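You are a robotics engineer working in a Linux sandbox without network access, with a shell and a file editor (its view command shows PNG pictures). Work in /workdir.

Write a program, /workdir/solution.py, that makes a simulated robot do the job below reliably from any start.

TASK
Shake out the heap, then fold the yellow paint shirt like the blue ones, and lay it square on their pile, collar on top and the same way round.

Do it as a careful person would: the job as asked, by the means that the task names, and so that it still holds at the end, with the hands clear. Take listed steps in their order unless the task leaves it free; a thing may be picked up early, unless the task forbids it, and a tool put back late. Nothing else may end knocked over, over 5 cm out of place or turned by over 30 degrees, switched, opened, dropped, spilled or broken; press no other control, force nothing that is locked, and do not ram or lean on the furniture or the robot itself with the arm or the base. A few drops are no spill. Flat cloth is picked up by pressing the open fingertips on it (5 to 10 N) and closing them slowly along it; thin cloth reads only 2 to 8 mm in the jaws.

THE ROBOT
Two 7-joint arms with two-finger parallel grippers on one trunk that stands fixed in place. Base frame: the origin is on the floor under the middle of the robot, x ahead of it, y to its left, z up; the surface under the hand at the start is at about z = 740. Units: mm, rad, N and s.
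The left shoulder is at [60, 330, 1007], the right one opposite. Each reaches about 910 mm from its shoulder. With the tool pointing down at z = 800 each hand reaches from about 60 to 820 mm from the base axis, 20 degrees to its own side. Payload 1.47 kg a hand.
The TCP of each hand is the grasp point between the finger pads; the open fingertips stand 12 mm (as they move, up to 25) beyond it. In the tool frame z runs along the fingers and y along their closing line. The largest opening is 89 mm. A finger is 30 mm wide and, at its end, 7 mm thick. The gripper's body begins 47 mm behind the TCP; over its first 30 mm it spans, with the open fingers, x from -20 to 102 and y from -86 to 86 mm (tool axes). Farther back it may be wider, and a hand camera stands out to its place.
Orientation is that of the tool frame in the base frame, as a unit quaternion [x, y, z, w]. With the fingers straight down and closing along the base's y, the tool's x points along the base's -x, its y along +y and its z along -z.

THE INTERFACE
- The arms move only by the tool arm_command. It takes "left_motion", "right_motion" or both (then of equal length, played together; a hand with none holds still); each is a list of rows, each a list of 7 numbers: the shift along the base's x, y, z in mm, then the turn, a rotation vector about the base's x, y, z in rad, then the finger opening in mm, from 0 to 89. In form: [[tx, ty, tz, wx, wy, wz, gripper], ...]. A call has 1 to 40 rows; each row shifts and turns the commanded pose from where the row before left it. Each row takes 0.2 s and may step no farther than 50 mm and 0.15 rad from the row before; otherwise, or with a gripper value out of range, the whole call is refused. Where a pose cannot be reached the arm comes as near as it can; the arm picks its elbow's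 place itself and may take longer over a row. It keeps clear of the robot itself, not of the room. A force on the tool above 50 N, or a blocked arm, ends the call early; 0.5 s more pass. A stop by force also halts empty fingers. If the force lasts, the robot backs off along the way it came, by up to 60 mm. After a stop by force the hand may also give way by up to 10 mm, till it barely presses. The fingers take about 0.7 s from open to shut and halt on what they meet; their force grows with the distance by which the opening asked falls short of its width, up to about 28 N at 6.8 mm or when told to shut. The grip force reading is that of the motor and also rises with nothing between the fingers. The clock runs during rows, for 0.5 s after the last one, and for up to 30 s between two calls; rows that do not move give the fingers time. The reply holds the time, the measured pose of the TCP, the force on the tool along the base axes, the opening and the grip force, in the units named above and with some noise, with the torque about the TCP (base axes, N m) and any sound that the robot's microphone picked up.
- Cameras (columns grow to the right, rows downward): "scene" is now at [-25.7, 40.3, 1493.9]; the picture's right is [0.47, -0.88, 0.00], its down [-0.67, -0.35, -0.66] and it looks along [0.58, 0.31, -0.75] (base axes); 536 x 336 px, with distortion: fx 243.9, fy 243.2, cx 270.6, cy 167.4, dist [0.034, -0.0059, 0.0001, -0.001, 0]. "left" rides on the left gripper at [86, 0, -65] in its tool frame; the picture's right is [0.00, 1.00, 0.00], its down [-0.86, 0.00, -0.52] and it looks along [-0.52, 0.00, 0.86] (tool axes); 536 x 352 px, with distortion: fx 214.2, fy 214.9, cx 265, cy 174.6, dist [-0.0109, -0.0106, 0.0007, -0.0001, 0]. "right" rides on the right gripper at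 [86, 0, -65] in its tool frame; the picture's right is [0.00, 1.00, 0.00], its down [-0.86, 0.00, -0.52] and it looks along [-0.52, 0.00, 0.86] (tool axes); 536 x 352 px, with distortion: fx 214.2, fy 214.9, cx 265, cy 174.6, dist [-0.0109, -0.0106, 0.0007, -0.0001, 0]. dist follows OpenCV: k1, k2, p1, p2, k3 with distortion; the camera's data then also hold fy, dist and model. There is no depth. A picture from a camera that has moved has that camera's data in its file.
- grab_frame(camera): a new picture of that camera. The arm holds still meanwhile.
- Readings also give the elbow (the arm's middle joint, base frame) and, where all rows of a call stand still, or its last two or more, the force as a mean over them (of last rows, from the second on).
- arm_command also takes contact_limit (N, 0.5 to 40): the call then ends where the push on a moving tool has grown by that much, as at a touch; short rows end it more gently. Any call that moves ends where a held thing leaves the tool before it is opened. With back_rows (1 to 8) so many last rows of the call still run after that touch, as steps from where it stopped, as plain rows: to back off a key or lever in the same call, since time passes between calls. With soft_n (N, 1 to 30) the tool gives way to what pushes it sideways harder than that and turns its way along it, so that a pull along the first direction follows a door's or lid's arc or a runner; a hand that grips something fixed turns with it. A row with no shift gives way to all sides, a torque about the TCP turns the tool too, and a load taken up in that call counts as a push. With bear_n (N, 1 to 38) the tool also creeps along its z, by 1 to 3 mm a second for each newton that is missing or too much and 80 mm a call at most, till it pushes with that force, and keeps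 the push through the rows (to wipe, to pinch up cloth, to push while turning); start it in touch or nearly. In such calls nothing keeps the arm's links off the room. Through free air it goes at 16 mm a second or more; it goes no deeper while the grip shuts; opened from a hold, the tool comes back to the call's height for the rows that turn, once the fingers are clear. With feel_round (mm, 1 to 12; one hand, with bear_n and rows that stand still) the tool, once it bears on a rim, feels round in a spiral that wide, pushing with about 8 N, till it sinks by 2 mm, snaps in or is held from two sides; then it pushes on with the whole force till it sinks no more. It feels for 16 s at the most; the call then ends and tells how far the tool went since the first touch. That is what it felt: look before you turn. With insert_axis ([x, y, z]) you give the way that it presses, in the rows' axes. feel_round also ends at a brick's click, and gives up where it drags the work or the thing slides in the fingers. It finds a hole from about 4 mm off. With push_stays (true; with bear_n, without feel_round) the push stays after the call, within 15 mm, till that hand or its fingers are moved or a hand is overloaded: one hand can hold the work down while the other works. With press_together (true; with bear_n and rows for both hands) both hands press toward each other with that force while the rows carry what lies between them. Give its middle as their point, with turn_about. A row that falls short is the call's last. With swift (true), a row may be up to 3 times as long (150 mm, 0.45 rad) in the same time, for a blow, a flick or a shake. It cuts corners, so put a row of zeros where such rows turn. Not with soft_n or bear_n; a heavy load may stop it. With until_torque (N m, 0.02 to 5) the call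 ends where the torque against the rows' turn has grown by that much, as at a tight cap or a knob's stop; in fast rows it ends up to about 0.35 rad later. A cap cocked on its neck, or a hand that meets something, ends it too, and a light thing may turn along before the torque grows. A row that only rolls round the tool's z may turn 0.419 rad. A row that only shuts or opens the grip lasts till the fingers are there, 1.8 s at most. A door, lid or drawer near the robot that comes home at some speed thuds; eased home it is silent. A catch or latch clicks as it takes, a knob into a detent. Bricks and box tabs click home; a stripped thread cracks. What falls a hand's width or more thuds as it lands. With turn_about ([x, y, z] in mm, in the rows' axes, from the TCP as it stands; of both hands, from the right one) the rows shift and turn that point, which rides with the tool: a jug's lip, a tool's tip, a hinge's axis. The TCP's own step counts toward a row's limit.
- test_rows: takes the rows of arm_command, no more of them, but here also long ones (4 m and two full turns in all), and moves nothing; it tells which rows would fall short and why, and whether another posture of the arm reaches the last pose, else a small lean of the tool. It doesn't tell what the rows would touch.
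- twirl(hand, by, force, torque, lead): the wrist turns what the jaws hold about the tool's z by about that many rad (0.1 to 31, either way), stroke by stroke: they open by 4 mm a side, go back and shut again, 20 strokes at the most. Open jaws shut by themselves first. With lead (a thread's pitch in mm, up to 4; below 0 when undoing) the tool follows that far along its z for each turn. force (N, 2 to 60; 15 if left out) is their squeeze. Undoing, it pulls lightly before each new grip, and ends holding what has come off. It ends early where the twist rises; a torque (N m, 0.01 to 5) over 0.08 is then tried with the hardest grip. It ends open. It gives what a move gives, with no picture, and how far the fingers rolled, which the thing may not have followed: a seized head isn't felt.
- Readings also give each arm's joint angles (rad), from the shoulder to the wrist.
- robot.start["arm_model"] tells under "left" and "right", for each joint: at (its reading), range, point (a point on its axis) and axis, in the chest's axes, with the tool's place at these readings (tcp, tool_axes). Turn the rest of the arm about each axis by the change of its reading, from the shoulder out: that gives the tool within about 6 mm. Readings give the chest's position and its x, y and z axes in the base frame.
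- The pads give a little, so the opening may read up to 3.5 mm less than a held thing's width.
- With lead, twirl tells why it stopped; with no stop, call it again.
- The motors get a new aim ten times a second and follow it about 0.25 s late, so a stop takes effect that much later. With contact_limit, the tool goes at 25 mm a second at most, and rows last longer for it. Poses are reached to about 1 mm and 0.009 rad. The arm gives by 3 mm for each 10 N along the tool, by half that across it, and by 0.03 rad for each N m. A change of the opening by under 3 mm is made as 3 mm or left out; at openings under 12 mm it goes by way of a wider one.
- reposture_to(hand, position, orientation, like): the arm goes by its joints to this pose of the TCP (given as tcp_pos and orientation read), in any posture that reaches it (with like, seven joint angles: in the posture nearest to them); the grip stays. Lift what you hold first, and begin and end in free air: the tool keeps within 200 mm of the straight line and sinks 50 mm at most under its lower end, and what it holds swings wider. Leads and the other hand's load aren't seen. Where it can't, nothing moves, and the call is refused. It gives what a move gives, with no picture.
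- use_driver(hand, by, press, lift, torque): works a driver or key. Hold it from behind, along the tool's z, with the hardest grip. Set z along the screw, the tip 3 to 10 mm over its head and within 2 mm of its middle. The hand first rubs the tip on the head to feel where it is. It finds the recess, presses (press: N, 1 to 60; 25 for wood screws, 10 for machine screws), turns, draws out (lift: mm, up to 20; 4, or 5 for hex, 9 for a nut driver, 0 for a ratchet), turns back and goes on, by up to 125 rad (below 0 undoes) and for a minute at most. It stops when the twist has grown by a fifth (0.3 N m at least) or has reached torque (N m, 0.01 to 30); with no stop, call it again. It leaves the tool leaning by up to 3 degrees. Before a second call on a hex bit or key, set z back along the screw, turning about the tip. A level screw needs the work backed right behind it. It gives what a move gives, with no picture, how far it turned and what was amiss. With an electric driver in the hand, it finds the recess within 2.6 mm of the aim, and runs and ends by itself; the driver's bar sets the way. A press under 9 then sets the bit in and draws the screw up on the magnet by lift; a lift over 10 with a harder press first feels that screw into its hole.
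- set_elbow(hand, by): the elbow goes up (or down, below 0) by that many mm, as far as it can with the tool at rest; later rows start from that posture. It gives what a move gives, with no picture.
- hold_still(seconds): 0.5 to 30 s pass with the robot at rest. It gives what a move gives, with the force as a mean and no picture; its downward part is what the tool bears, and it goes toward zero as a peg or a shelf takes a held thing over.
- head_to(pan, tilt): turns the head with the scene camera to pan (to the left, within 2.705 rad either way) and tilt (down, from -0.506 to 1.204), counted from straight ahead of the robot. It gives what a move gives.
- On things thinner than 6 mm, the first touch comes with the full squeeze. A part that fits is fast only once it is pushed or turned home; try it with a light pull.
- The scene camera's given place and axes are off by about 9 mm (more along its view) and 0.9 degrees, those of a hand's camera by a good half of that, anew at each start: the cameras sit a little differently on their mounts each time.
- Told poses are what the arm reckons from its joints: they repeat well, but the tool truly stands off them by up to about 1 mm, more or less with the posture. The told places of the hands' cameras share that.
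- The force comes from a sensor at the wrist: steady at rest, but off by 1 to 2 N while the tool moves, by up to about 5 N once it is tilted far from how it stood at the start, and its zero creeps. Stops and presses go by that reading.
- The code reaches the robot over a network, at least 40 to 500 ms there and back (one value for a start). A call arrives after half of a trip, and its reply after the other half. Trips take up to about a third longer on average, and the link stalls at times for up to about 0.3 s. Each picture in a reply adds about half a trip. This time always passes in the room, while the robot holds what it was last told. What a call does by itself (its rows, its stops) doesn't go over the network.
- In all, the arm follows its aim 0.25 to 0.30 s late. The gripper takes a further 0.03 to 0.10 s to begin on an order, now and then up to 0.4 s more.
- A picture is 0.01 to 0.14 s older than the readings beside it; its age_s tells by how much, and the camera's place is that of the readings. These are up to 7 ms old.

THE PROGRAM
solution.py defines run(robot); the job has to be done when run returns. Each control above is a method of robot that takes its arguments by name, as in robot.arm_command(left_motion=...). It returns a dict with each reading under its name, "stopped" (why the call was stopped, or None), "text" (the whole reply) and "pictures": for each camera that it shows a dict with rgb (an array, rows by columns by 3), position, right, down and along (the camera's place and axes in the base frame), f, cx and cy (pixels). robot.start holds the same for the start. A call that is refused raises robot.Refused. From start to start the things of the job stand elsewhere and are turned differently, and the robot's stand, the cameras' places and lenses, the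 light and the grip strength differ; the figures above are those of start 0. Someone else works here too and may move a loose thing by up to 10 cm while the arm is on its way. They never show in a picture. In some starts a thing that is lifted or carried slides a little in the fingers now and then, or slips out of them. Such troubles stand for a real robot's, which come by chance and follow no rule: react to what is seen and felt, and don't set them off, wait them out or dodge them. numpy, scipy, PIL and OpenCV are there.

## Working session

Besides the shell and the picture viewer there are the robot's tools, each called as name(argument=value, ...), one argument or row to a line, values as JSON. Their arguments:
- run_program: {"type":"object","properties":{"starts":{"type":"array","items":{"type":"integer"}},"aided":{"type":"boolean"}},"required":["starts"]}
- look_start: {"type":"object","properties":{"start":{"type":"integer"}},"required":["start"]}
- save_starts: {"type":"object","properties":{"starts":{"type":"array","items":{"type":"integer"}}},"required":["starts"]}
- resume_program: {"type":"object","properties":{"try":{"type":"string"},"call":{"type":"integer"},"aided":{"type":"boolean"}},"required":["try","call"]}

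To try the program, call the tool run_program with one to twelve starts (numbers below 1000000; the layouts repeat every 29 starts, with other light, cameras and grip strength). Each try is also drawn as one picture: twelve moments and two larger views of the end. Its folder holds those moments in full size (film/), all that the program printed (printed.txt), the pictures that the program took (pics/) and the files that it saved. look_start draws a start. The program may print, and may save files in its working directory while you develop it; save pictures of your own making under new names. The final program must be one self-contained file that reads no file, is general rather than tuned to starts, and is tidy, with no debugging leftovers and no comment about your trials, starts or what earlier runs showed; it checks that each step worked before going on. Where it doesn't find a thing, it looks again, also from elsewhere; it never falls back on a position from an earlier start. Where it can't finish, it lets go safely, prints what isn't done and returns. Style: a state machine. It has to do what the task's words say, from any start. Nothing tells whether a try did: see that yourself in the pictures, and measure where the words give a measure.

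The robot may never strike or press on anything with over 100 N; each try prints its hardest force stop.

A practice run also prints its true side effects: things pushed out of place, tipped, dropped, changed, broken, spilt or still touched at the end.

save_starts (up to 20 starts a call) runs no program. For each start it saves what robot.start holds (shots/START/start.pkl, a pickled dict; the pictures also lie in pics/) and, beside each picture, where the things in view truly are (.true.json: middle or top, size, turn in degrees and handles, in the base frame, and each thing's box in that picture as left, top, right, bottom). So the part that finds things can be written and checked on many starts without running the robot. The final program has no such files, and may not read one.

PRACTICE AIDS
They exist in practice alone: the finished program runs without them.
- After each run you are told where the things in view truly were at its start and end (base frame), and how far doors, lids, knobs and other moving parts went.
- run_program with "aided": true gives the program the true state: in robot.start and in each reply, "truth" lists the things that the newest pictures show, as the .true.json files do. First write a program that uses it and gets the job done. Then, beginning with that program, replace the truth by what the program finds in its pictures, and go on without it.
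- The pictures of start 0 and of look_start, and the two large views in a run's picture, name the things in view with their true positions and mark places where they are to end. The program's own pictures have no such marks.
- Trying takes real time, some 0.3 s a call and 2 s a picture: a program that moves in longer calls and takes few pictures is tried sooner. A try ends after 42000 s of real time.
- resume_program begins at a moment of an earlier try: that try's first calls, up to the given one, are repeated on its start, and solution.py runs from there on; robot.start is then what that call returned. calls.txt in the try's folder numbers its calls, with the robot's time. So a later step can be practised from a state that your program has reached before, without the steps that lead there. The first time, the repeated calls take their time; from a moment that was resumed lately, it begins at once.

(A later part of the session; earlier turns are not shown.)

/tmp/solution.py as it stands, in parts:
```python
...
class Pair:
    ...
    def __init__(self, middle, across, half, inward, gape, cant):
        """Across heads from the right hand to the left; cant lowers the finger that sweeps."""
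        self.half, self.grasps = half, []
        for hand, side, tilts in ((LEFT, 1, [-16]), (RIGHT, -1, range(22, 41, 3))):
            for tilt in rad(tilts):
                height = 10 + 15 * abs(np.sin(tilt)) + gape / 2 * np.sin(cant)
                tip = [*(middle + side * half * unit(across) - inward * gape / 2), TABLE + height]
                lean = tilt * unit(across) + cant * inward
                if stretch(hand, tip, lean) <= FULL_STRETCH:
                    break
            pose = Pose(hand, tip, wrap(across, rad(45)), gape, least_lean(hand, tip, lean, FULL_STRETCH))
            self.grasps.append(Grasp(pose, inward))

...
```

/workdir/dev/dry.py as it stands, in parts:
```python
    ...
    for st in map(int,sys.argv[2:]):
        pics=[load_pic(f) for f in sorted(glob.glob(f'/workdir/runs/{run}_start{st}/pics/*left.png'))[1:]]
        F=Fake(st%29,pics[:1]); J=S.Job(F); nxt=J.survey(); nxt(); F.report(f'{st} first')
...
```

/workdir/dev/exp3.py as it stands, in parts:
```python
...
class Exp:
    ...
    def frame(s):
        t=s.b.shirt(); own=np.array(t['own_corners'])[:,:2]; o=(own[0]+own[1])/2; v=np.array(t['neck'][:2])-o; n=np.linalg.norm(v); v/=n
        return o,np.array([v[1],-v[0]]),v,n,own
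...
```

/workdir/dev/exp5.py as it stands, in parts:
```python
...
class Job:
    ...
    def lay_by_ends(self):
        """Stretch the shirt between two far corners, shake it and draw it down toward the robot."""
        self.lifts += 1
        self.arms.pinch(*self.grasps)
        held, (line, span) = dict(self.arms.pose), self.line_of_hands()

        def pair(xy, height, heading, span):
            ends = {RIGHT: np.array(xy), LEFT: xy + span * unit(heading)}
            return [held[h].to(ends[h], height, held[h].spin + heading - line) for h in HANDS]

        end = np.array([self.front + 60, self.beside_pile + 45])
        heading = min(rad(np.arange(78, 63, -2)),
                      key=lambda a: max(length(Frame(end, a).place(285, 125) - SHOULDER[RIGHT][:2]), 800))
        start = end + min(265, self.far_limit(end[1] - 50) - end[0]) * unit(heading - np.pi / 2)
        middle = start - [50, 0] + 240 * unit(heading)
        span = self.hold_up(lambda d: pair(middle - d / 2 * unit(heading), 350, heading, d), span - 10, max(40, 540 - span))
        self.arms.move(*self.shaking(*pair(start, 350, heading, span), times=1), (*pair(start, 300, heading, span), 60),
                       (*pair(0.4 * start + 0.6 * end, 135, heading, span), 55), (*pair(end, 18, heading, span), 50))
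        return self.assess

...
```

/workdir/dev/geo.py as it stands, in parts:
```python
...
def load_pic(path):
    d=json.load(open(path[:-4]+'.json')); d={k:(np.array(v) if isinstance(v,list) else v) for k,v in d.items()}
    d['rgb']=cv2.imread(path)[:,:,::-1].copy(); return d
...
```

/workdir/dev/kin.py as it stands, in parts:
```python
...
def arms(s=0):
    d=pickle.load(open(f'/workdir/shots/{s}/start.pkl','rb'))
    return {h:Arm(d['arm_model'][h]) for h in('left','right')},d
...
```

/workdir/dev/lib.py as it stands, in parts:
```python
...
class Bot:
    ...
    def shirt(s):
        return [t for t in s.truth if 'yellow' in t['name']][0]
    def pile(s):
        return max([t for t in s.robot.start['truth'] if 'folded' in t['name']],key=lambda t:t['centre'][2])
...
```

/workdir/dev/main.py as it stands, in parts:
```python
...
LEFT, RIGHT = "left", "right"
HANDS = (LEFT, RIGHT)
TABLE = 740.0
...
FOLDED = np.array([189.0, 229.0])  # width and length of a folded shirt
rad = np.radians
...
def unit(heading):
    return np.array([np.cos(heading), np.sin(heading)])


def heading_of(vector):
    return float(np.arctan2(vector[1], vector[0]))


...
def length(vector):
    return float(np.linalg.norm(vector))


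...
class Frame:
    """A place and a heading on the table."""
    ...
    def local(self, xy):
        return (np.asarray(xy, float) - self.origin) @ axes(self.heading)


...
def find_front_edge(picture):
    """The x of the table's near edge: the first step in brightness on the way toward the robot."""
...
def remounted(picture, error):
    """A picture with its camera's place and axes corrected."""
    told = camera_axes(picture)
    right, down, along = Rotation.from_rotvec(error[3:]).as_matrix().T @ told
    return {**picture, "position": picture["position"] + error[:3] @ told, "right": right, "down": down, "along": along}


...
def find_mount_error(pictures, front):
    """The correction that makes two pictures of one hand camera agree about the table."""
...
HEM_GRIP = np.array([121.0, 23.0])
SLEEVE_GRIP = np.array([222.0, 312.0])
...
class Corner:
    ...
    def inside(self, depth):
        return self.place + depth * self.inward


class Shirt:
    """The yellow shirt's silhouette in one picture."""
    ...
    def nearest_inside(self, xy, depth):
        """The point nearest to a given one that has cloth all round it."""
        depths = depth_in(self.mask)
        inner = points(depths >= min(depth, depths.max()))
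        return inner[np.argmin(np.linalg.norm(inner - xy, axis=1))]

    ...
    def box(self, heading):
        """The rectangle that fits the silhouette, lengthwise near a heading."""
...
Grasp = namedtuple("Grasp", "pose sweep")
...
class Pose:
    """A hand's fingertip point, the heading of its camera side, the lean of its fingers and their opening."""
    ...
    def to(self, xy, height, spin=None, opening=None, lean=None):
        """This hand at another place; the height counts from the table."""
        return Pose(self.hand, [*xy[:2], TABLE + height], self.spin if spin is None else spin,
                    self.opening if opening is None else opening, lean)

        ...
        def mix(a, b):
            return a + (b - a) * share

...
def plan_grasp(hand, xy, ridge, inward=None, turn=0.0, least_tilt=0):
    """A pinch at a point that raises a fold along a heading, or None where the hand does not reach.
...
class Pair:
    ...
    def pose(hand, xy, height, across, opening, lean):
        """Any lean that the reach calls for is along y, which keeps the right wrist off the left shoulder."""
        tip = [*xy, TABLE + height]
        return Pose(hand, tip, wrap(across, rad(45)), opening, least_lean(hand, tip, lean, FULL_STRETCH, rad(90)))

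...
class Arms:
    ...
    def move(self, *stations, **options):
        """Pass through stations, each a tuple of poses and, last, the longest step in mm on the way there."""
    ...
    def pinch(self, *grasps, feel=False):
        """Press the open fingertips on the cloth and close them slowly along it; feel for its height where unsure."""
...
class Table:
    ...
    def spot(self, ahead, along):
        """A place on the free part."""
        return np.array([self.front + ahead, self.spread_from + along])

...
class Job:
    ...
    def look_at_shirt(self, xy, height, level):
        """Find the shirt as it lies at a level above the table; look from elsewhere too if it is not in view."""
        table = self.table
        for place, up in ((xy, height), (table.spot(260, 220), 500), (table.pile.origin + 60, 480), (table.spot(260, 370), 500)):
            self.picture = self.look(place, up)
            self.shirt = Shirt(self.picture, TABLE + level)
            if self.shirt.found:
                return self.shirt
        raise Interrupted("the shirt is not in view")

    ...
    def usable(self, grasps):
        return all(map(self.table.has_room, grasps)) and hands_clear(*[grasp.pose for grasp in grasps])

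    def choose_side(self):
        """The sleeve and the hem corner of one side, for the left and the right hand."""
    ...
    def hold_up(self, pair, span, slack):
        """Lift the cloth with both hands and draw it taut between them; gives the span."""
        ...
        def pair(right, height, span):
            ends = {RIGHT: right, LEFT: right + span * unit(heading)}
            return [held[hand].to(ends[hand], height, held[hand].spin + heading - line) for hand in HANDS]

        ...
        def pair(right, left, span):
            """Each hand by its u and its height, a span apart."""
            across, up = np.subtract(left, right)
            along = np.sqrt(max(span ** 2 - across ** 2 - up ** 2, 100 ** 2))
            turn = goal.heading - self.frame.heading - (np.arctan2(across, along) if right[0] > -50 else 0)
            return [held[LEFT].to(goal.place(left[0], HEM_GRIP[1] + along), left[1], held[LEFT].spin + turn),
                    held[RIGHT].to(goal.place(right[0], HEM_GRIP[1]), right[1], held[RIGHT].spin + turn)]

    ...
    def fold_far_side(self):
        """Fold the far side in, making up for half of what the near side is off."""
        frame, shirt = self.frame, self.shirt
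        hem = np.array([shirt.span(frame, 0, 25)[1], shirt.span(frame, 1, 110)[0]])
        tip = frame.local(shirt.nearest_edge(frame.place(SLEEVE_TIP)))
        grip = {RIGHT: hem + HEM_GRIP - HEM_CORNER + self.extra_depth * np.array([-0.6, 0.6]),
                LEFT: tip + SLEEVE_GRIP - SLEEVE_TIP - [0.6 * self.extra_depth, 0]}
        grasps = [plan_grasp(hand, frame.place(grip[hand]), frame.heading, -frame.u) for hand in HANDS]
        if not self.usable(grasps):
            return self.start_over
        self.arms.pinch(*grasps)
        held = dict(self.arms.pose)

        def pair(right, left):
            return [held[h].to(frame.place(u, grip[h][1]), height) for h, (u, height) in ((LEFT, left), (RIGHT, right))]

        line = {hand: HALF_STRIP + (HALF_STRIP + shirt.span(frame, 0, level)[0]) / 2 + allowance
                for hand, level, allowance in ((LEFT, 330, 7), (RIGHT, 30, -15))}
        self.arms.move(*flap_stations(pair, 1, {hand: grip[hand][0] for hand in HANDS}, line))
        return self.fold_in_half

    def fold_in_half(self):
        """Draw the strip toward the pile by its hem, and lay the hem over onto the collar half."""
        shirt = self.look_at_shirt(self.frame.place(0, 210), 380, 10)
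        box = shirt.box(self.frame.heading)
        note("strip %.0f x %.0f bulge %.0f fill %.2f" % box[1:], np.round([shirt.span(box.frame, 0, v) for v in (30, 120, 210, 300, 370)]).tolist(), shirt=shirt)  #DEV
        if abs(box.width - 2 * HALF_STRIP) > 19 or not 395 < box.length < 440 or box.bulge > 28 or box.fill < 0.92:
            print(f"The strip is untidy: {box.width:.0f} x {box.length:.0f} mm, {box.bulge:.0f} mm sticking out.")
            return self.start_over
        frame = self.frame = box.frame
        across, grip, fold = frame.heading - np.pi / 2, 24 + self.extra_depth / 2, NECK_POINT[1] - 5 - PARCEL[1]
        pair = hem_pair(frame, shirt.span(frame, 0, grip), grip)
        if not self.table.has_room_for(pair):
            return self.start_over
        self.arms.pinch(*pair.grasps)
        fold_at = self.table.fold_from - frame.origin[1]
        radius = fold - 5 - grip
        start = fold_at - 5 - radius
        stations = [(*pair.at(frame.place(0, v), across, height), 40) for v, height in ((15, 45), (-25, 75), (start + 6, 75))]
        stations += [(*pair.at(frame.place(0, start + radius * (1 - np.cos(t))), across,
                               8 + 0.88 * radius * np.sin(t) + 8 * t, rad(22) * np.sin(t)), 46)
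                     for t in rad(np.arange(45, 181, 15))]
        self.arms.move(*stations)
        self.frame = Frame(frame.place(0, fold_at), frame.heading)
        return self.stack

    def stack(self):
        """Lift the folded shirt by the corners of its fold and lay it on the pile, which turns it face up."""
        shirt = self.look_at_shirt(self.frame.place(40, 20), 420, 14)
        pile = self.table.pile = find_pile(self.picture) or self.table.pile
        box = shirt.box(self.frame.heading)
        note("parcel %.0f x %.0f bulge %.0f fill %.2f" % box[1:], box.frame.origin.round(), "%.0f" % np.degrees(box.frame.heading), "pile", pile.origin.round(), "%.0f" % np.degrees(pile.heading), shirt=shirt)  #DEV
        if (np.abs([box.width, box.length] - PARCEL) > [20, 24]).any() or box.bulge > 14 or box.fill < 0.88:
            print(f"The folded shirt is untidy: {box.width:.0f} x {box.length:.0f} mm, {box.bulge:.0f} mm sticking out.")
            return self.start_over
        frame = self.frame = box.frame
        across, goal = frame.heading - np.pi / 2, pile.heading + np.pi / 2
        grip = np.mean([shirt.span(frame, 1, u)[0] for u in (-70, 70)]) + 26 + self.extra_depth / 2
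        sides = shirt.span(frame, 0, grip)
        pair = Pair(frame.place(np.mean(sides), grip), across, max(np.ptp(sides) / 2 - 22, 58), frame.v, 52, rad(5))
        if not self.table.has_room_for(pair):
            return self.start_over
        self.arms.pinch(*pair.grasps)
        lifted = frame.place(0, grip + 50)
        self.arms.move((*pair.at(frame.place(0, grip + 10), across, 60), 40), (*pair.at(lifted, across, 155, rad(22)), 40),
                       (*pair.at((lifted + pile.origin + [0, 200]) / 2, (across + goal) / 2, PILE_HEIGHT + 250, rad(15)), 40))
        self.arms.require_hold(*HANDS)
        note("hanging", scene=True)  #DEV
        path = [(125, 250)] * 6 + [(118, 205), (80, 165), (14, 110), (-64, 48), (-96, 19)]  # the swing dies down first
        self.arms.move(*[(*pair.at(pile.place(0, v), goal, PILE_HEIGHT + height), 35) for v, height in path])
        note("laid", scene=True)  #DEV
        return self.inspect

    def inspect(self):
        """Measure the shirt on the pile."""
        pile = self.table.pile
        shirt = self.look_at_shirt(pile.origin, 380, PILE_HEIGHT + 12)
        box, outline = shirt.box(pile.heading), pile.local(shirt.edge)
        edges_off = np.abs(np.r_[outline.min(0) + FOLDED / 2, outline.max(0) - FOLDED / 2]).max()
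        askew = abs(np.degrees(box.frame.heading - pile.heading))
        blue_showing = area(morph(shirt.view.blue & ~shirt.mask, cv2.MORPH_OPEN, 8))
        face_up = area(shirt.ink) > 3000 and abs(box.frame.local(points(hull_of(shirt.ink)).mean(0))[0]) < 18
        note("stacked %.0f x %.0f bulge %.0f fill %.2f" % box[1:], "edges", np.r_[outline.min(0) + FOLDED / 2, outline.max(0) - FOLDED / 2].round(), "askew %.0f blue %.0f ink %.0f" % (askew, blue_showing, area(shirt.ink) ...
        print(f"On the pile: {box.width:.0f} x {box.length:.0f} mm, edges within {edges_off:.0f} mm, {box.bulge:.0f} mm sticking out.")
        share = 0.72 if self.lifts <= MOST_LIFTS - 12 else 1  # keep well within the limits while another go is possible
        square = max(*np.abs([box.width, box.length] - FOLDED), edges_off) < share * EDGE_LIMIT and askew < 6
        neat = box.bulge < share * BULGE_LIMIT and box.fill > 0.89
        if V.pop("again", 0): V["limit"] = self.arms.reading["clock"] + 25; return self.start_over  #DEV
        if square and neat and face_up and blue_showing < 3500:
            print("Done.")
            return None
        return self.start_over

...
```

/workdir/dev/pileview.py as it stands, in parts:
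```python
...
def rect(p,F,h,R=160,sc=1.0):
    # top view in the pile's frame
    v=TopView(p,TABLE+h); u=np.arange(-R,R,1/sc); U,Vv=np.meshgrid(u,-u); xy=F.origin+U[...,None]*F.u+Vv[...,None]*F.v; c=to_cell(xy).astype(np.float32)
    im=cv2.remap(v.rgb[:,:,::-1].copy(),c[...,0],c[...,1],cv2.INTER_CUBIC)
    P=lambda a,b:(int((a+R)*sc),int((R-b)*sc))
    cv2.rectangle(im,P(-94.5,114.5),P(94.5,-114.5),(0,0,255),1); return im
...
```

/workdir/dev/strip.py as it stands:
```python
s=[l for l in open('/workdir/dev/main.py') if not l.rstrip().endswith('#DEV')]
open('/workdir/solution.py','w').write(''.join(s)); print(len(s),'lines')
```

```bash
cd /workdir && python - <<'EOF'
s=open('dev/main.py').read()
def rep(a,b,n=1):
    global s
    assert s.count(a)==n,(s.count(a),a)
    s=s.replace(a,b)
rep('''        if not self.usable(grasps):
            return self.start_over
        self.arms.pinch(*grasps)
''','''        if not self.usable(grasps):
            self.grasps = self.choose_side()
            return self.lay_by_side if self.grasps else self.start_over
        self.arms.pinch(*grasps)
''')
open('dev/main.py','w').write(s)
EOF
python dev/strip.py; awk 'length>125 {print FNR": "$0}' solution.py
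```

```text
1125 lines
235:         match = cv2.resize(cv2.matchTemplate(wide, narrow, cv2.TM_CCOEFF_NORMED), None, fx=5, fy=5, interpolation=cv2.INTER_CUBIC)
465:         return Pose(self.hand, mix(self.tip, other.tip), mix(self.spin, other.spin), other.opening, mix(self.lean, other.lean))
504:     return gap > 18 and -25 < line < 205 and length(left.tip - right.tip) > np.interp(line, [10, 40, 120, 170], [200, 170, 170, 225])
510:     if len(poses) == 2 and abs(heading_of(poses[0].tip - poses[1].tip)) < rad(35) and length(poses[0].tip - poses[1].tip) > 180:
524:             self.grasps.append(Grasp(self.pose(hand, place, height, across, gape, tilt * unit(across) + cant * inward), inward))
784:         for place, up in ((xy, height), (table.spot(260, 220), 500), (table.pile.origin + 60, 480), (table.spot(260, 370), 500)):
838:         """Whether the hem, the far side, the far sleeve and the collar lie as in the pattern, with the near side folded in."""
860:             at = {RIGHT: hem_seen + frame.place(HEM_GRIP * mirror) - hem, LEFT: tip_seen + frame.place(SLEEVE_GRIP * mirror) - tip}
869:                 plan_grasp(hand, shirt.nearest_inside(at[hand], depth + self.extra_depth), frame.heading, inward, turn, tilts[hand])
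877:             plan_grasp(hand, corner.inside(depth + self.extra_depth), heading_of(corner.inward), turn=turn) for depth in (22, 38))
925:         self.arms.move((high.to(tail, 480, lean=[rad(25), 0]), 65), (high.to((tail + head) / 2, 245), 65), (high.to(head, 22), 65))
958:         span = self.hold_up(lambda d: pair(start - [50, 0] + (240 - d / 2) * unit(heading), 350, d), span - 10, max(40, 540 - span))
983:         down = [((far - 25, 275), (far - 40, 342)), ((45, 205), (0, 268)), ((-55, 118), (-112, 187)), ((-111, 42), (-184, 102))]
1031:         stations = [(*pair.at(frame.place(0, v), across, height), 40) for v, height in ((15, 45), (-25, 75), (start + 6, 75))]
1057:                        (*pair.at((lifted + pile.origin + [0, 200]) / 2, (across + goal) / 2, PILE_HEIGHT + 250, rad(15)), 40))
1072:         print(f"On the pile: {box.width:.0f} x {box.length:.0f} mm, edges within {edges_off:.0f} mm, {box.bulge:.0f} mm sticking out.")
```

```bash
cd /workdir && python - <<'EOF'
s=open('dev/main.py').read()
def rep(a,b,n=1):
    global s
    assert s.count(a)==n,(s.count(a),a)
    s=s.replace(a,b)
rep('''        match = cv2.resize(cv2.matchTemplate(wide, narrow, cv2.TM_CCOEFF_NORMED), None, fx=5, fy=5, interpolation=cv2.INTER_CUBIC)
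        _, best, _, at = cv2.minMaxLoc(match)
''','''        match = cv2.matchTemplate(wide, narrow, cv2.TM_CCOEFF_NORMED)
        _, best, _, at = cv2.minMaxLoc(cv2.resize(match, None, fx=5, fy=5, interpolation=cv2.INTER_CUBIC))
''')
rep('''        return Pose(self.hand, mix(self.tip, other.tip), mix(self.spin, other.spin), other.opening, mix(self.lean, other.lean))
''','''        tip, spin, lean = mix(self.tip, other.tip), mix(self.spin, other.spin), mix(self.lean, other.lean)
        return Pose(self.hand, tip, spin, other.opening, lean)
''')
rep('''    return gap > 18 and -25 < line < 205 and length(left.tip - right.tip) > np.interp(line, [10, 40, 120, 170], [200, 170, 170, 225])
''','''    least_span = np.interp(line, [10, 40, 120, 170], [200, 170, 170, 225])
    return gap > 18 and -25 < line < 205 and length(left.tip - right.tip) > least_span
''')
rep('''    if len(poses) == 2 and abs(heading_of(poses[0].tip - poses[1].tip)) < rad(35) and length(poses[0].tip - poses[1].tip) > 180:
''','''    apart = poses[0].tip - poses[-1].tip
    if length(apart) > 180 and abs(heading_of(apart)) < rad(35):
''')
rep('''            self.grasps.append(Grasp(self.pose(hand, place, height, across, gape, tilt * unit(across) + cant * inward), inward))
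''','''            lean = tilt * unit(across) + cant * inward
            self.grasps.append(Grasp(self.pose(hand, place, height, across, gape, lean), inward))
''')
rep('''        table = self.table
        for place, up in ((xy, height), (table.spot(260, 220), 500), (table.pile.origin + 60, 480), (table.spot(260, 370), 500)):
''','''        elsewhere = (self.table.spot(260, 220), 500), (self.table.pile.origin + 60, 480), (self.table.spot(260, 370), 500)
        for place, up in ((xy, height), *elsewhere):
''')
rep('''"""Whether the hem, the far side, the far sleeve and the collar lie as in the pattern, with the near side folded in."""''',
'''"""Whether the near side is folded in, and the hem, far side, far sleeve and collar lie as in the pattern."""''')
rep('''            at = {RIGHT: hem_seen + frame.place(HEM_GRIP * mirror) - hem, LEFT: tip_seen + frame.place(SLEEVE_GRIP * mirror) - tip}
''','''            at = {RIGHT: hem_seen + frame.place(HEM_GRIP * mirror) - hem,
                  LEFT: tip_seen + frame.place(SLEEVE_GRIP * mirror) - tip}
''')
rep('''                plan_grasp(hand, shirt.nearest_inside(at[hand], depth + self.extra_depth), frame.heading, inward, turn, tilts[hand])
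                for depth, inward in ways) for hand in HANDS]
''','''                plan_grasp(hand, shirt.nearest_inside(at[hand], depth + self.extra_depth),
                           frame.heading, inward, turn, tilts[hand])
                for depth, inward in ways) for hand in HANDS]
''')
rep('''            plan_grasp(hand, corner.inside(depth + self.extra_depth), heading_of(corner.inward), turn=turn) for depth in (22, 38))
''','''            plan_grasp(hand, corner.inside(depth + self.extra_depth), heading_of(corner.inward), turn=turn)
            for depth in (22, 38))
''')
rep('''        self.arms.move((high.to(tail, 480, lean=[rad(25), 0]), 65), (high.to((tail + head) / 2, 245), 65), (high.to(head, 22), 65))
''','''        self.arms.move((high.to(tail, 480, lean=[rad(25), 0]), 65), (high.to((tail + head) / 2, 245), 65),
                       (high.to(head, 22), 65))
''')
rep('''        span = self.hold_up(lambda d: pair(start - [50, 0] + (240 - d / 2) * unit(heading), 350, d), span - 10, max(40, 540 - span))
''','''        middle = start - [50, 0] + 240 * unit(heading)
        span = self.hold_up(lambda d: pair(middle - d / 2 * unit(heading), 350, d), span - 10, max(40, 540 - span))
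''')
rep('''        down = [((far - 25, 275), (far - 40, 342)), ((45, 205), (0, 268)), ((-55, 118), (-112, 187)), ((-111, 42), (-184, 102))]
''','''        down = [((far - 25, 275), (far - 40, 342)), ((45, 205), (0, 268)),
                ((-55, 118), (-112, 187)), ((-111, 42), (-184, 102))]
''')
rep('''        stations = [(*pair.at(frame.place(0, v), across, height), 40) for v, height in ((15, 45), (-25, 75), (start + 6, 75))]
''','''        drawing = (15, 45), (-25, 75), (start + 6, 75)
        stations = [(*pair.at(frame.place(0, v), across, height), 40) for v, height in drawing]
''')
rep('''        lifted = frame.place(0, grip + 50)
''','''        lifted = frame.place(0, grip + 50)
        midway = (lifted + pile.origin + [0, 200]) / 2
''')
rep('''pair.at((lifted + pile.origin + [0, 200]) / 2, (across''','''pair.at(midway, (across''')
rep('''        print(f"On the pile: {box.width:.0f} x {box.length:.0f} mm, edges within {edges_off:.0f} mm, {box.bulge:.0f} mm sticking out.")
''','''        print(f"On the pile: {box.width:.0f} x {box.length:.0f} mm, edges within {edges_off:.0f} mm, "
              f"{box.bulge:.0f} mm sticking out.")
''')
open('dev/main.py','w').write(s)
EOF
python dev/strip.py; awk 'length>125' solution.py | wc -l; cd dev; python synth.py 14 9 2>&1 | cut -c1-120; python dry.py 011 101 102 2>&1 | cut -c1-110 | grep -v "bad 0$" | head; python dry.py 011 101 | wc -l; cp main.py exp9.py; cp ../solution.py sol016.py
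```

```text
1138 lines
0
14 inspect clock 49 gap 14(pinch:4/6:L24R22) {'left': [-0.5, 2.2], 'right': [-2.1, 1.8]} [array([452., 266., 878.]), arr
9 inspect clock 49 gap 13(pinch:0/9:L24R22) {'left': [-0.2, 2.2], 'right': [-2.0, 1.6]} [array([552., 186., 778.]), arra
10
```

run_program(
  starts=[116,118,119,120,122,126,127,128,129,130,135,144],
  aided=false,
)

```text
start 116: the program ran to its end; ended at 946 s after 283 calls; force stops 0; side effects: none; picture: runs/016_start116/film.png
truly, at the start (base frame, mm): yellow paint shirt middle [528.0, 429.0, 772.0], its own corners (two of the hem, then the upper outer ends) [[449.0, 425.0, 741.0], [521.0, 433.0, 741.0], [577.0, 331.0, 741.0], [473.0, 506.0, 741.0]], the middle of its top edge [612.0, 407.0, 745.0], 20% lying open; folded paint shirt middle [397.0, 31.0, 771.0], turned -97.0 degrees; folded paint shirt middle [407.0, 28.0, 750.0], turned -99.0 degrees
truly, at the end (base frame, mm): yellow paint shirt middle [497.0, 561.0, 759.0], its own corners (two of the hem, then the upper outer ends) [[474.0, 461.0, 776.0], [429.0, 389.0, 742.0], [512.0, 420.0, 775.0], [480.0, 656.0, 770.0]], the middle of its top edge [531.0, 660.0, 759.0], 30% lying open; folded paint shirt middle [397.0, 31.0, 771.0], turned -97.0 degrees; folded paint shirt middle [407.0, 28.0, 750.0], turned -99.0 degrees
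shake_out broke off: stopped in row 6 (left hand): the held thing left the tool; the commanded pose is now the 
Not done: the yellow shirt does not lie neatly folded and square on the pile.

start 118: the program ran to its end; ended at 155 s after 55 calls; force stops 0; side effects: none; picture: runs/016_start118/film.png
truly, at the start (base frame, mm): yellow paint shirt middle [522.0, 361.0, 772.0], its own corners (two of the hem, then the upper outer ends) [[601.0, 365.0, 741.0], [529.0, 357.0, 741.0], [473.0, 459.0, 741.0], [577.0, 284.0, 741.0]], the middle of its top edge [438.0, 383.0, 745.0], 20% lying open; folded paint shirt middle [393.0, -2.0, 771.0], turned -88.0 degrees; folded paint shirt middle [403.0, 2.0, 750.0], turned -91.0 degrees; thin pin middle [336.0, 785.0, 774.0], turned 90.0 degrees; thick pin middle [414.0, 785.0, 774.0], turned 90.0 degrees; thick pin middle [375.0, 786.0, 774.0], turned 90.0 degrees; shirt basket middle [740.0, -55.0, 782.0], turned 180.0 degrees; thin pin middle [415.0, 826.0, 774.0], turned 90.0 degrees; thin pin middle [455.0, 826.0, 774.0], turned 90.0 degrees
truly, at the end (base frame, mm): yellow paint shirt middle [377.0, -2.0, 796.0], its own corners (two of the hem, then the upper outer ends) [[457.0, 89.0, 783.0], [441.0, -56.0, 799.0], [430.0, 32.0, 798.0], [400.0, -33.0, 798.0]], the middle of its top edge [494.0, -8.0, 783.0], 29% lying open; folded paint shirt middle [393.0, -2.0, 771.0], turned -88.0 degrees; folded paint shirt middle [403.0, 2.0, 750.0], turned -91.0 degrees
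On the pile: 186 x 230 mm, edges within 8 mm, 9 mm sticking out.
Done.

start 119: the program ran to its end; ended at 155 s after 55 calls; force stops 0; side effects: none; picture: runs/016_start119/film.png
truly, at the start (base frame, mm): yellow paint shirt middle [572.0, 361.0, 772.0], its own corners (two of the hem, then the upper outer ends) [[651.0, 365.0, 741.0], [579.0, 357.0, 741.0], [523.0, 459.0, 741.0], [627.0, 284.0, 741.0]], the middle of its top edge [488.0, 383.0, 745.0], 20% lying open; folded paint shirt middle [474.0, 57.0, 771.0], turned -91.0 degrees; folded paint shirt middle [484.0, 59.0, 750.0], turned -94.0 degrees; thin pin middle [386.0, 785.0, 774.0], turned 90.0 degrees; thick pin middle [425.0, 786.0, 774.0], turned 90.0 degrees; shirt basket middle [790.0, -55.0, 782.0], turned 180.0 degrees; thick pin middle [464.0, 785.0, 774.0], turned 90.0 degrees; thick pin middle [385.0, 826.0, 774.0], turned 90.0 degrees
truly, at the end (base frame, mm): yellow paint shirt middle [462.0, 59.0, 796.0], its own corners (two of the hem, then the upper outer ends) [[549.0, 158.0, 774.0], [539.0, -3.0, 791.0], [510.0, 100.0, 801.0], [494.0, 37.0, 786.0]], the middle of its top edge [572.0, 48.0, 783.0], 29% lying open; folded paint shirt middle [473.0, 57.0, 771.0], turned -91.0 degrees; folded paint shirt middle [483.0, 59.0, 750.0], turned -94.0 degrees
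On the pile: 190 x 223 mm, edges within 10 mm, 10 mm sticking out.
Done.

start 120: the program ran to its end; ended at 946 s after 289 calls; force stops 0; side effects: none; picture: runs/016_start120/film.png
truly, at the start (base frame, mm): yellow paint shirt middle [472.0, 411.0, 772.0], its own corners (two of the hem, then the upper outer ends) [[551.0, 415.0, 741.0], [479.0, 407.0, 741.0], [423.0, 509.0, 741.0], [527.0, 334.0, 741.0]], the middle of its top edge [388.0, 433.0, 745.0], 20% lying open; folded paint shirt middle [370.0, 17.0, 771.0], turned -92.0 degrees; folded paint shirt middle [380.0, 17.0, 750.0], turned -95.0 degrees; shirt basket middle [690.0, -5.0, 782.0], turned 180.0 degrees
truly, at the end (base frame, mm): yellow paint shirt middle [352.0, 23.0, 797.0], its own corners (two of the hem, then the upper outer ends) [[431.0, 82.0, 784.0], [424.0, -5.0, 791.0], [431.0, 51.0, 795.0], [343.0, -6.0, 798.0]], the middle of its top edge [469.0, 25.0, 783.0], 28% lying open; folded paint shirt middle [366.0, 17.0, 771.0], turned -92.0 degrees; folded paint shirt middle [376.0, 18.0, 750.0], turned -95.0 degrees
On the pile: 190 x 228 mm, edges within 11 mm, 13 mm sticking out.
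On the pile: 180 x 227 mm, edges within 10 mm, 6 mm sticking out.
Done.

start 122: the program ran to its end; ended at 158 s after 55 calls; force stops 0; side effects: none; picture: runs/016_start122/film.png
truly, at the start (base frame, mm): yellow paint shirt middle [472.0, 311.0, 772.0], its own corners (two of the hem, then the upper outer ends) [[551.0, 315.0, 741.0], [479.0, 307.0, 741.0], [423.0, 409.0, 741.0], [527.0, 234.0, 741.0]], the middle of its top edge [388.0, 333.0, 745.0], 20% lying open; folded paint shirt middle [351.0, -77.0, 771.0], turned -84.0 degrees; folded paint shirt middle [362.0, -68.0, 750.0], turned -86.0 degrees; shirt basket middle [690.0, -105.0, 782.0], turned 180.0 degrees; thick pin middle [364.0, 735.0, 774.0], turned 90.0 degrees; thick pin middle [325.0, 736.0, 774.0], turned 90.0 degrees; thin pin middle [286.0, 735.0, 774.0], turned 90.0 degrees; thin pin middle [365.0, 776.0, 774.0], turned 90.0 degrees; thin pin middle [405.0, 776.0, 774.0], turned 90.0 degrees
truly, at the end (base frame, mm): yellow paint shirt middle [330.0, -75.0, 798.0], its own corners (two of the hem, then the upper outer ends) [[419.0, -18.0, 788.0], [392.0, -108.0, 797.0], [377.0, -43.0, 810.0], [352.0, -129.0, 807.0]], the middle of its top edge [447.0, -65.0, 783.0], 27% lying open; folded paint shirt middle [347.0, -76.0, 771.0], turned -83.0 degrees; folded paint shirt middle [359.0, -67.0, 750.0], turned -86.0 degrees
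On the pile: 172 x 223 mm, edges within 9 mm, 6 mm sticking out.
Done.

start 126: the program ran to its end; ended at 164 s after 55 calls; force stops 0; side effects: none; picture: runs/016_start126/film.png
truly, at the start (base frame, mm): yellow paint shirt middle [478.0, 429.0, 772.0], its own corners (two of the hem, then the upper outer ends) [[399.0, 425.0, 741.0], [471.0, 433.0, 741.0], [527.0, 331.0, 741.0], [423.0, 506.0, 741.0]], the middle of its top edge [562.0, 407.0, 745.0], 20% lying open; folded paint shirt middle [382.0, 15.0, 771.0], turned -87.0 degrees; folded paint shirt middle [394.0, 20.0, 750.0], turned -90.0 degrees; shirt basket middle [690.0, -5.0, 782.0], turned 180.0 degrees; thick pin middle [364.0, 835.0, 774.0], turned 90.0 degrees
truly, at the end (base frame, mm): yellow paint shirt middle [365.0, 20.0, 795.0], its own corners (two of the hem, then the upper outer ends) [[455.0, 65.0, 802.0], [444.0, -36.0, 788.0], [429.0, 48.0, 805.0], [389.0, -19.0, 791.0]], the middle of its top edge [478.0, 24.0, 783.0], 28% lying open; folded paint shirt middle [382.0, 15.0, 771.0], turned -87.0 degrees; folded paint shirt middle [394.0, 20.0, 750.0], turned -90.0 degrees
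On the pile: 186 x 227 mm, edges within 8 mm, 6 mm sticking out.
Done.

start 127: the program ran to its end; ended at 736 s after 253 calls; force stops 0; side effects: none; picture: runs/016_start127/film.png
truly, at the start (base frame, mm): yellow paint shirt middle [578.0, 379.0, 772.0], its own corners (two of the hem, then the upper outer ends) [[499.0, 375.0, 741.0], [571.0, 383.0, 741.0], [627.0, 281.0, 741.0], [523.0, 456.0, 741.0]], the middle of its top edge [662.0, 357.0, 745.0], 20% lying open; folded paint shirt middle [449.0, 5.0, 771.0], turned -84.0 degrees; folded paint shirt middle [461.0, 14.0, 750.0], turned -87.0 degrees; thin pin middle [386.0, 785.0, 774.0], turned 90.0 degrees; thick pin middle [425.0, 786.0, 774.0], turned 90.0 degrees; thick pin middle [464.0, 785.0, 774.0], turned 90.0 degrees; thick pin middle [385.0, 826.0, 774.0], turned 90.0 degrees
truly, at the end (base frame, mm): yellow paint shirt middle [435.0, 4.0, 796.0], its own corners (two of the hem, then the upper outer ends) [[511.0, 77.0, 784.0], [519.0, -27.0, 783.0], [495.0, 54.0, 803.0], [460.0, -29.0, 798.0]], the middle of its top edge [552.0, 24.0, 783.0], 28% lying open; folded paint shirt middle [448.0, 6.0, 771.0], turned -84.0 degrees; folded paint shirt middle [459.0, 14.0, 750.0], turned -87.0 degrees
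lay_by_side broke off: the cloth is not in the right hand
On the pile: 186 x 250 mm, edges within 12 mm, 6 mm sticking out.
On the pile: 185 x 235 mm, edges within 6 mm, 6 mm sticking out.
Done.

start 128: the program ran to its end; ended at 162 s after 55 calls; force stops 0; side effects: none; picture: runs/016_start128/film.png
truly, at the start (base frame, mm): yellow paint shirt middle [478.0, 429.0, 772.0], its own corners (two of the hem, then the upper outer ends) [[399.0, 425.0, 741.0], [471.0, 433.0, 741.0], [527.0, 331.0, 741.0], [423.0, 506.0, 741.0]], the middle of its top edge [562.0, 407.0, 745.0], 20% lying open; folded paint shirt middle [365.0, 35.0, 771.0], turned -74.0 degrees; folded paint shirt middle [374.0, 47.0, 750.0], turned -76.0 degrees; shirt basket middle [689.0, 40.0, 782.0], turned -179.0 degrees
truly, at the end (base frame, mm): yellow paint shirt middle [359.0, 25.0, 796.0], its own corners (two of the hem, then the upper outer ends) [[423.0, 103.0, 786.0], [440.0, -6.0, 784.0], [417.0, 76.0, 804.0], [385.0, -8.0, 804.0]], the middle of its top edge [473.0, 66.0, 783.0], 28% lying open; folded paint shirt middle [365.0, 35.0, 771.0], turned -74.0 degrees; folded paint shirt middle [374.0, 47.0, 750.0], turned -76.0 degrees
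On the pile: 185 x 238 mm, edges within 9 mm, 5 mm sticking out.
Done.

start 129: the program ran to its end; ended at 166 s after 55 calls; force stops 0; side effects: none; picture: runs/016_start129/film.png
truly, at the start (base frame, mm): yellow paint shirt middle [522.0, 411.0, 772.0], its own corners (two of the hem, then the upper outer ends) [[601.0, 415.0, 741.0], [529.0, 407.0, 741.0], [473.0, 509.0, 741.0], [577.0, 334.0, 741.0]], the middle of its top edge [438.0, 433.0, 745.0], 20% lying open; folded paint shirt middle [418.0, 31.0, 771.0], turned -99.0 degrees; folded paint shirt middle [428.0, 27.0, 750.0], turned -101.0 degrees; shirt basket middle [740.0, -5.0, 782.0], turned 180.0 degrees
truly, at the end (base frame, mm): yellow paint shirt middle [405.0, 35.0, 796.0], its own corners (two of the hem, then the upper outer ends) [[483.0, 103.0, 784.0], [471.0, -20.0, 786.0], [474.0, 55.0, 801.0], [424.0, 0.0, 787.0]], the middle of its top edge [528.0, 16.0, 783.0], 29% lying open; folded paint shirt middle [418.0, 31.0, 771.0], turned -99.0 degrees; folded paint shirt middle [428.0, 27.0, 750.0], turned -101.0 degrees
On the pile: 183 x 239 mm, edges within 6 mm, 10 mm sticking out.
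Done.

start 130: the program ran to its end; ended at 961 s after 298 calls; force stops 0; side effects: none; picture: runs/016_start130/film.png
truly, at the start (base frame, mm): yellow paint shirt middle [522.0, 411.0, 772.0], its own corners (two of the hem, then the upper outer ends) [[601.0, 416.0, 741.0], [529.0, 407.0, 741.0], [472.0, 509.0, 741.0], [577.0, 334.0, 741.0]], the middle of its top edge [438.0, 433.0, 745.0], 20% lying open; folded paint shirt middle [425.0, 121.0, 771.0], turned -92.0 degrees; folded paint shirt middle [435.0, 122.0, 750.0], turned -95.0 degrees
truly, at the end (base frame, mm): yellow paint shirt middle [414.0, 492.0, 747.0], its own corners (two of the hem, then the upper outer ends) [[316.0, 315.0, 768.0], [502.0, 275.0, 743.0], [605.0, 533.0, 741.0], [421.0, 625.0, 765.0]], the middle of its top edge [410.0, 675.0, 742.0], 69% lying open; folded paint shirt middle [425.0, 121.0, 771.0], turned -92.0 degrees; folded paint shirt middle [435.0, 122.0, 750.0], turned -95.0 degrees
On the pile: 198 x 240 mm, edges within 20 mm, 11 mm sticking out.
Not done: the yellow shirt does not lie neatly folded and square on the pile.

start 135: the program ran to its end; ended at 367 s after 134 calls; force stops 0; side effects: none; picture: runs/016_start135/film.png
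truly, at the start (base frame, mm): yellow paint shirt middle [578.0, 379.0, 772.0], its own corners (two of the hem, then the upper outer ends) [[499.0, 375.0, 741.0], [571.0, 383.0, 741.0], [627.0, 281.0, 741.0], [523.0, 456.0, 741.0]], the middle of its top edge [662.0, 357.0, 745.0], 20% lying open; folded paint shirt middle [466.0, -38.0, 771.0], turned -97.0 degrees; folded paint shirt middle [476.0, -42.0, 750.0], turned -99.0 degrees; thin pin middle [386.0, 785.0, 774.0], turned 90.0 degrees; thick pin middle [425.0, 786.0, 774.0], turned 90.0 degrees; shirt basket middle [793.0, -39.0, 782.0], turned 180.0 degrees; thick pin middle [464.0, 785.0, 774.0], turned 90.0 degrees
truly, at the end (base frame, mm): yellow paint shirt middle [444.0, -34.0, 798.0], its own corners (two of the hem, then the upper outer ends) [[537.0, 20.0, 783.0], [504.0, -89.0, 783.0], [518.0, -12.0, 802.0], [442.0, -47.0, 802.0]], the middle of its top edge [563.0, -50.0, 783.0], 28% lying open; folded paint shirt middle [463.0, -38.0, 771.0], turned -97.0 degrees; folded paint shirt middle [473.0, -41.0, 750.0], turned -99.0 degrees
On the pile: 184 x 223 mm, edges within 19 mm, 5 mm sticking out.
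On the pile: 184 x 231 mm, edges within 6 mm, 3 mm sticking out.
Done.

start 144: the program ran to its end; ended at 703 s after 235 calls; force stops 0; side effects: none; picture: runs/016_start144/film.png
truly, at the start (base frame, mm): yellow paint shirt middle [522.0, 311.0, 772.0], its own corners (two of the hem, then the upper outer ends) [[601.0, 316.0, 741.0], [529.0, 307.0, 741.0], [472.0, 409.0, 741.0], [577.0, 234.0, 741.0]], the middle of its top edge [438.0, 333.0, 745.0], 20% lying open; thin pin middle [336.0, 735.0, 774.0], turned 90.0 degrees; thick pin middle [375.0, 736.0, 774.0], turned 90.0 degrees; thick pin middle [414.0, 735.0, 774.0], turned 90.0 degrees; folded paint shirt middle [385.0, -84.0, 771.0], turned -89.0 degrees; folded paint shirt middle [395.0, -80.0, 750.0], turned -92.0 degrees; thin pin middle [415.0, 776.0, 774.0], turned 90.0 degrees; thin pin middle [455.0, 776.0, 774.0], turned 90.0 degrees; thick pin middle [335.0, 776.0, 774.0], turned 90.0 degrees; guide peg middle [374.0, 775.0, 765.0], turned 90.0 degrees; pin block middle [395.0, 755.0, 753.0], turned -90.0 degrees; clamp knob middle [535.0, 755.0, 749.0], turned 90.0 degrees
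truly, at the end (base frame, mm): yellow paint shirt middle [363.0, -83.0, 796.0], its own corners (two of the hem, then the upper outer ends) [[453.0, -37.0, 787.0], [432.0, -117.0, 789.0], [438.0, -49.0, 801.0], [386.0, -117.0, 797.0]], the middle of its top edge [476.0, -91.0, 783.0], 27% lying open; folded paint shirt middle [385.0, -84.0, 771.0], turned -89.0 degrees; folded paint shirt middle [395.0, -80.0, 750.0], turned -92.0 degrees
On the pile: 191 x 242 mm, edges within 20 mm, 9 mm sticking out.
On the pile: 176 x 229 mm, edges within 11 mm, 8 mm sticking out.
Done.
```

```bash
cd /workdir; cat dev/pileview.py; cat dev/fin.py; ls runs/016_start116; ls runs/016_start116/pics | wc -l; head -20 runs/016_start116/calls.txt
```

```text
import sys,glob,re,pickle; sys.path[:0]=['/workdir/dev','/workdir']
import numpy as np,cv2
from geo import load_pic
from solution import *
from cal import truth_pile
def rect(p,F,h,R=160,sc=1.0):
    # top view in the pile's frame
    v=TopView(p,TABLE+h); u=np.arange(-R,R,1/sc); U,Vv=np.meshgrid(u,-u); xy=F.origin+U[...,None]*F.u+Vv[...,None]*F.v; c=to_cell(xy).astype(np.float32)
    im=cv2.remap(v.rgb[:,:,::-1].copy(),c[...,0],c[...,1],cv2.INTER_CUBIC)
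    P=lambda a,b:(int((a+R)*sc),int((R-b)*sc))
    cv2.rectangle(im,P(-94.5,114.5),P(94.5,-114.5),(0,0,255),1); return im
if __name__=='__main__':
  ims=[]
  for d in sys.argv[1:]:
    before=d.endswith('b'); d=d.rstrip('b')
    st=int(d.split('start')[-1]); T=truth_pile(st%29); F=Frame(T['centre'][:2],rad(T['yaw']+90)); P=[load_pic(f) for f in sorted(glob.glob(d+'/pics/*left.png'))]
    e=find_mount_error(P[:2],find_front_edge(P[1])); ks=re.findall(r'## <(\d+)> (?:parcel)' if before else r'## <(\d+)> stacked',open(d+'/detail.txt').read())
    for k in ks[-1:]:
        im=rect(remounted(P[int(k)+1],e),F,38 if before else 54); cv2.putText(im,f'{st}:{k}',(3,15),0,.5,(0,0,0)); ims.append(im)
  n=4; ims+=[ims[0]*0]*(-len(ims)%n); cv2.imwrite('/workdir/dev/v.png',np.vstack([np.hstack(ims[i:i+n]) for i in range(0,len(ims),n)]))
import sys,glob,re,pickle,json; sys.path[:0]=['/workdir/dev','/workdir']
import numpy as np
from solution import Frame,rad
from cal import truth_pile
for d in sys.argv[1:]:
    st=int(d.split('start')[-1]); T=truth_pile(st%29); F=Frame(T['centre'][:2],rad(T['yaw']+90))
    for k in re.findall(r'## <(\d+)> stacked',open(d+'/detail.txt').read()):
        t=pickle.load(open(d+f'/truth_{int(k):02d}.pkl','rb'))
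        L=lambda P:[[*F.local(p[:2]).round().astype(int).tolist(),int(p[2])-740] for p in P]
        print(st,'y%.0f'%T['centre'][1],'c',F.local(t['centre'][:2]).round(),'corners',L(t['corners']),'\n      own',L(t['own_corners']),'neck',L([t['neck']]),t['top_z'])
calls.txt
film
film.png
pics
printed.txt
solution.py
78
1 2.8 s arm_command
2 3.3 s grab_frame
3 6.9 s arm_command
4 9.1 s arm_command
5 17.3 s arm_command
6 21.0 s arm_command
7 24.6 s arm_command
8 27.9 s arm_command
9 28.4 s grab_frame
10 32.7 s arm_command
11 35.8 s arm_command
12 44.1 s arm_command
13 46.4 s arm_command
14 48.8 s arm_command
15 52.9 s arm_command
16 56.4 s arm_command
17 56.8 s grab_frame
18 59.6 s arm_command
19 61.9 s arm_command
20 66.2 s arm_command
```

```bash
cd /workdir && cat > dev/endv.py <<'EOF'
"""Last picture of unaided tries in the frame of the true pile: args RUN:start:x:y:yaw"""
from pileview import *
ims=[]
for a in sys.argv[1:]:
    run,st,x,y,yaw=a.split(':'); d=f'/workdir/runs/{run}_start{st}'; fs=sorted(glob.glob(d+'/pics/*left.png')); P=[load_pic(f) for f in fs[:2]+fs[-1:]]
    e=find_mount_error(P[:2],find_front_edge(P[1])); F=Frame([float(x),float(y)],rad(float(yaw)+90)); p=remounted(P[2],e)
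    im=rect(p,F,54,R=150,sc=1.0); cv2.putText(im,st,(3,15),0,.5,(0,0,0)); ims.append(im)
    sh=Shirt(p,TABLE+54); b=sh.box(F.heading); o=F.local(sh.edge)
    print(st,'%.0f x %.0f bulge %.0f'%b[1:4],'edges',np.r_[o.min(0)+FOLDED/2,o.max(0)-FOLDED/2].round().astype(int),'askew %.0f'%np.degrees(b.frame.heading-F.heading))
n=5; ims+=[ims[0]*0]*(-len(ims)%n); cv2.imwrite('/workdir/dev/v.png',np.vstack([np.hstack(ims[i:i+n]) for i in range(0,len(ims),n)]))
EOF
cd dev && python endv.py 016:118:393:-2:-88 016:119:473:57:-91 016:120:366:17:-92 016:122:347:-76:-83 016:126:382:15:-87 016:127:448:6:-84 016:128:365:35:-74 016:129:418:31:-99 016:135:463:-38:-97 016:144:385:-84:-89
```

```text
118 184 x 230 bulge 10 edges [ -4 -10  10  -3] askew -2
119 190 x 223 bulge 10 edges [-12   0   6  -4] askew -1
120 180 x 227 bulge 6 edges [-5  0 -2 -2] askew -2
122 172 x 223 bulge 6 edges [-1 -8  1 -5] askew -5
126 186 x 227 bulge 6 edges [-11 -12   0  -6] askew -6
127 185 x 235 bulge 6 edges [-2 -4  4  3] askew 1
128 185 x 238 bulge 5 edges [10 -1 13  8] askew -3
129 183 x 239 bulge 10 edges [-7 -4  2  4] askew -2
135 184 x 231 bulge 3 edges [ 0 -7  0 -3] askew -1
144 176 x 229 bulge 8 edges [  5 -15   7 -13] askew -4
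```

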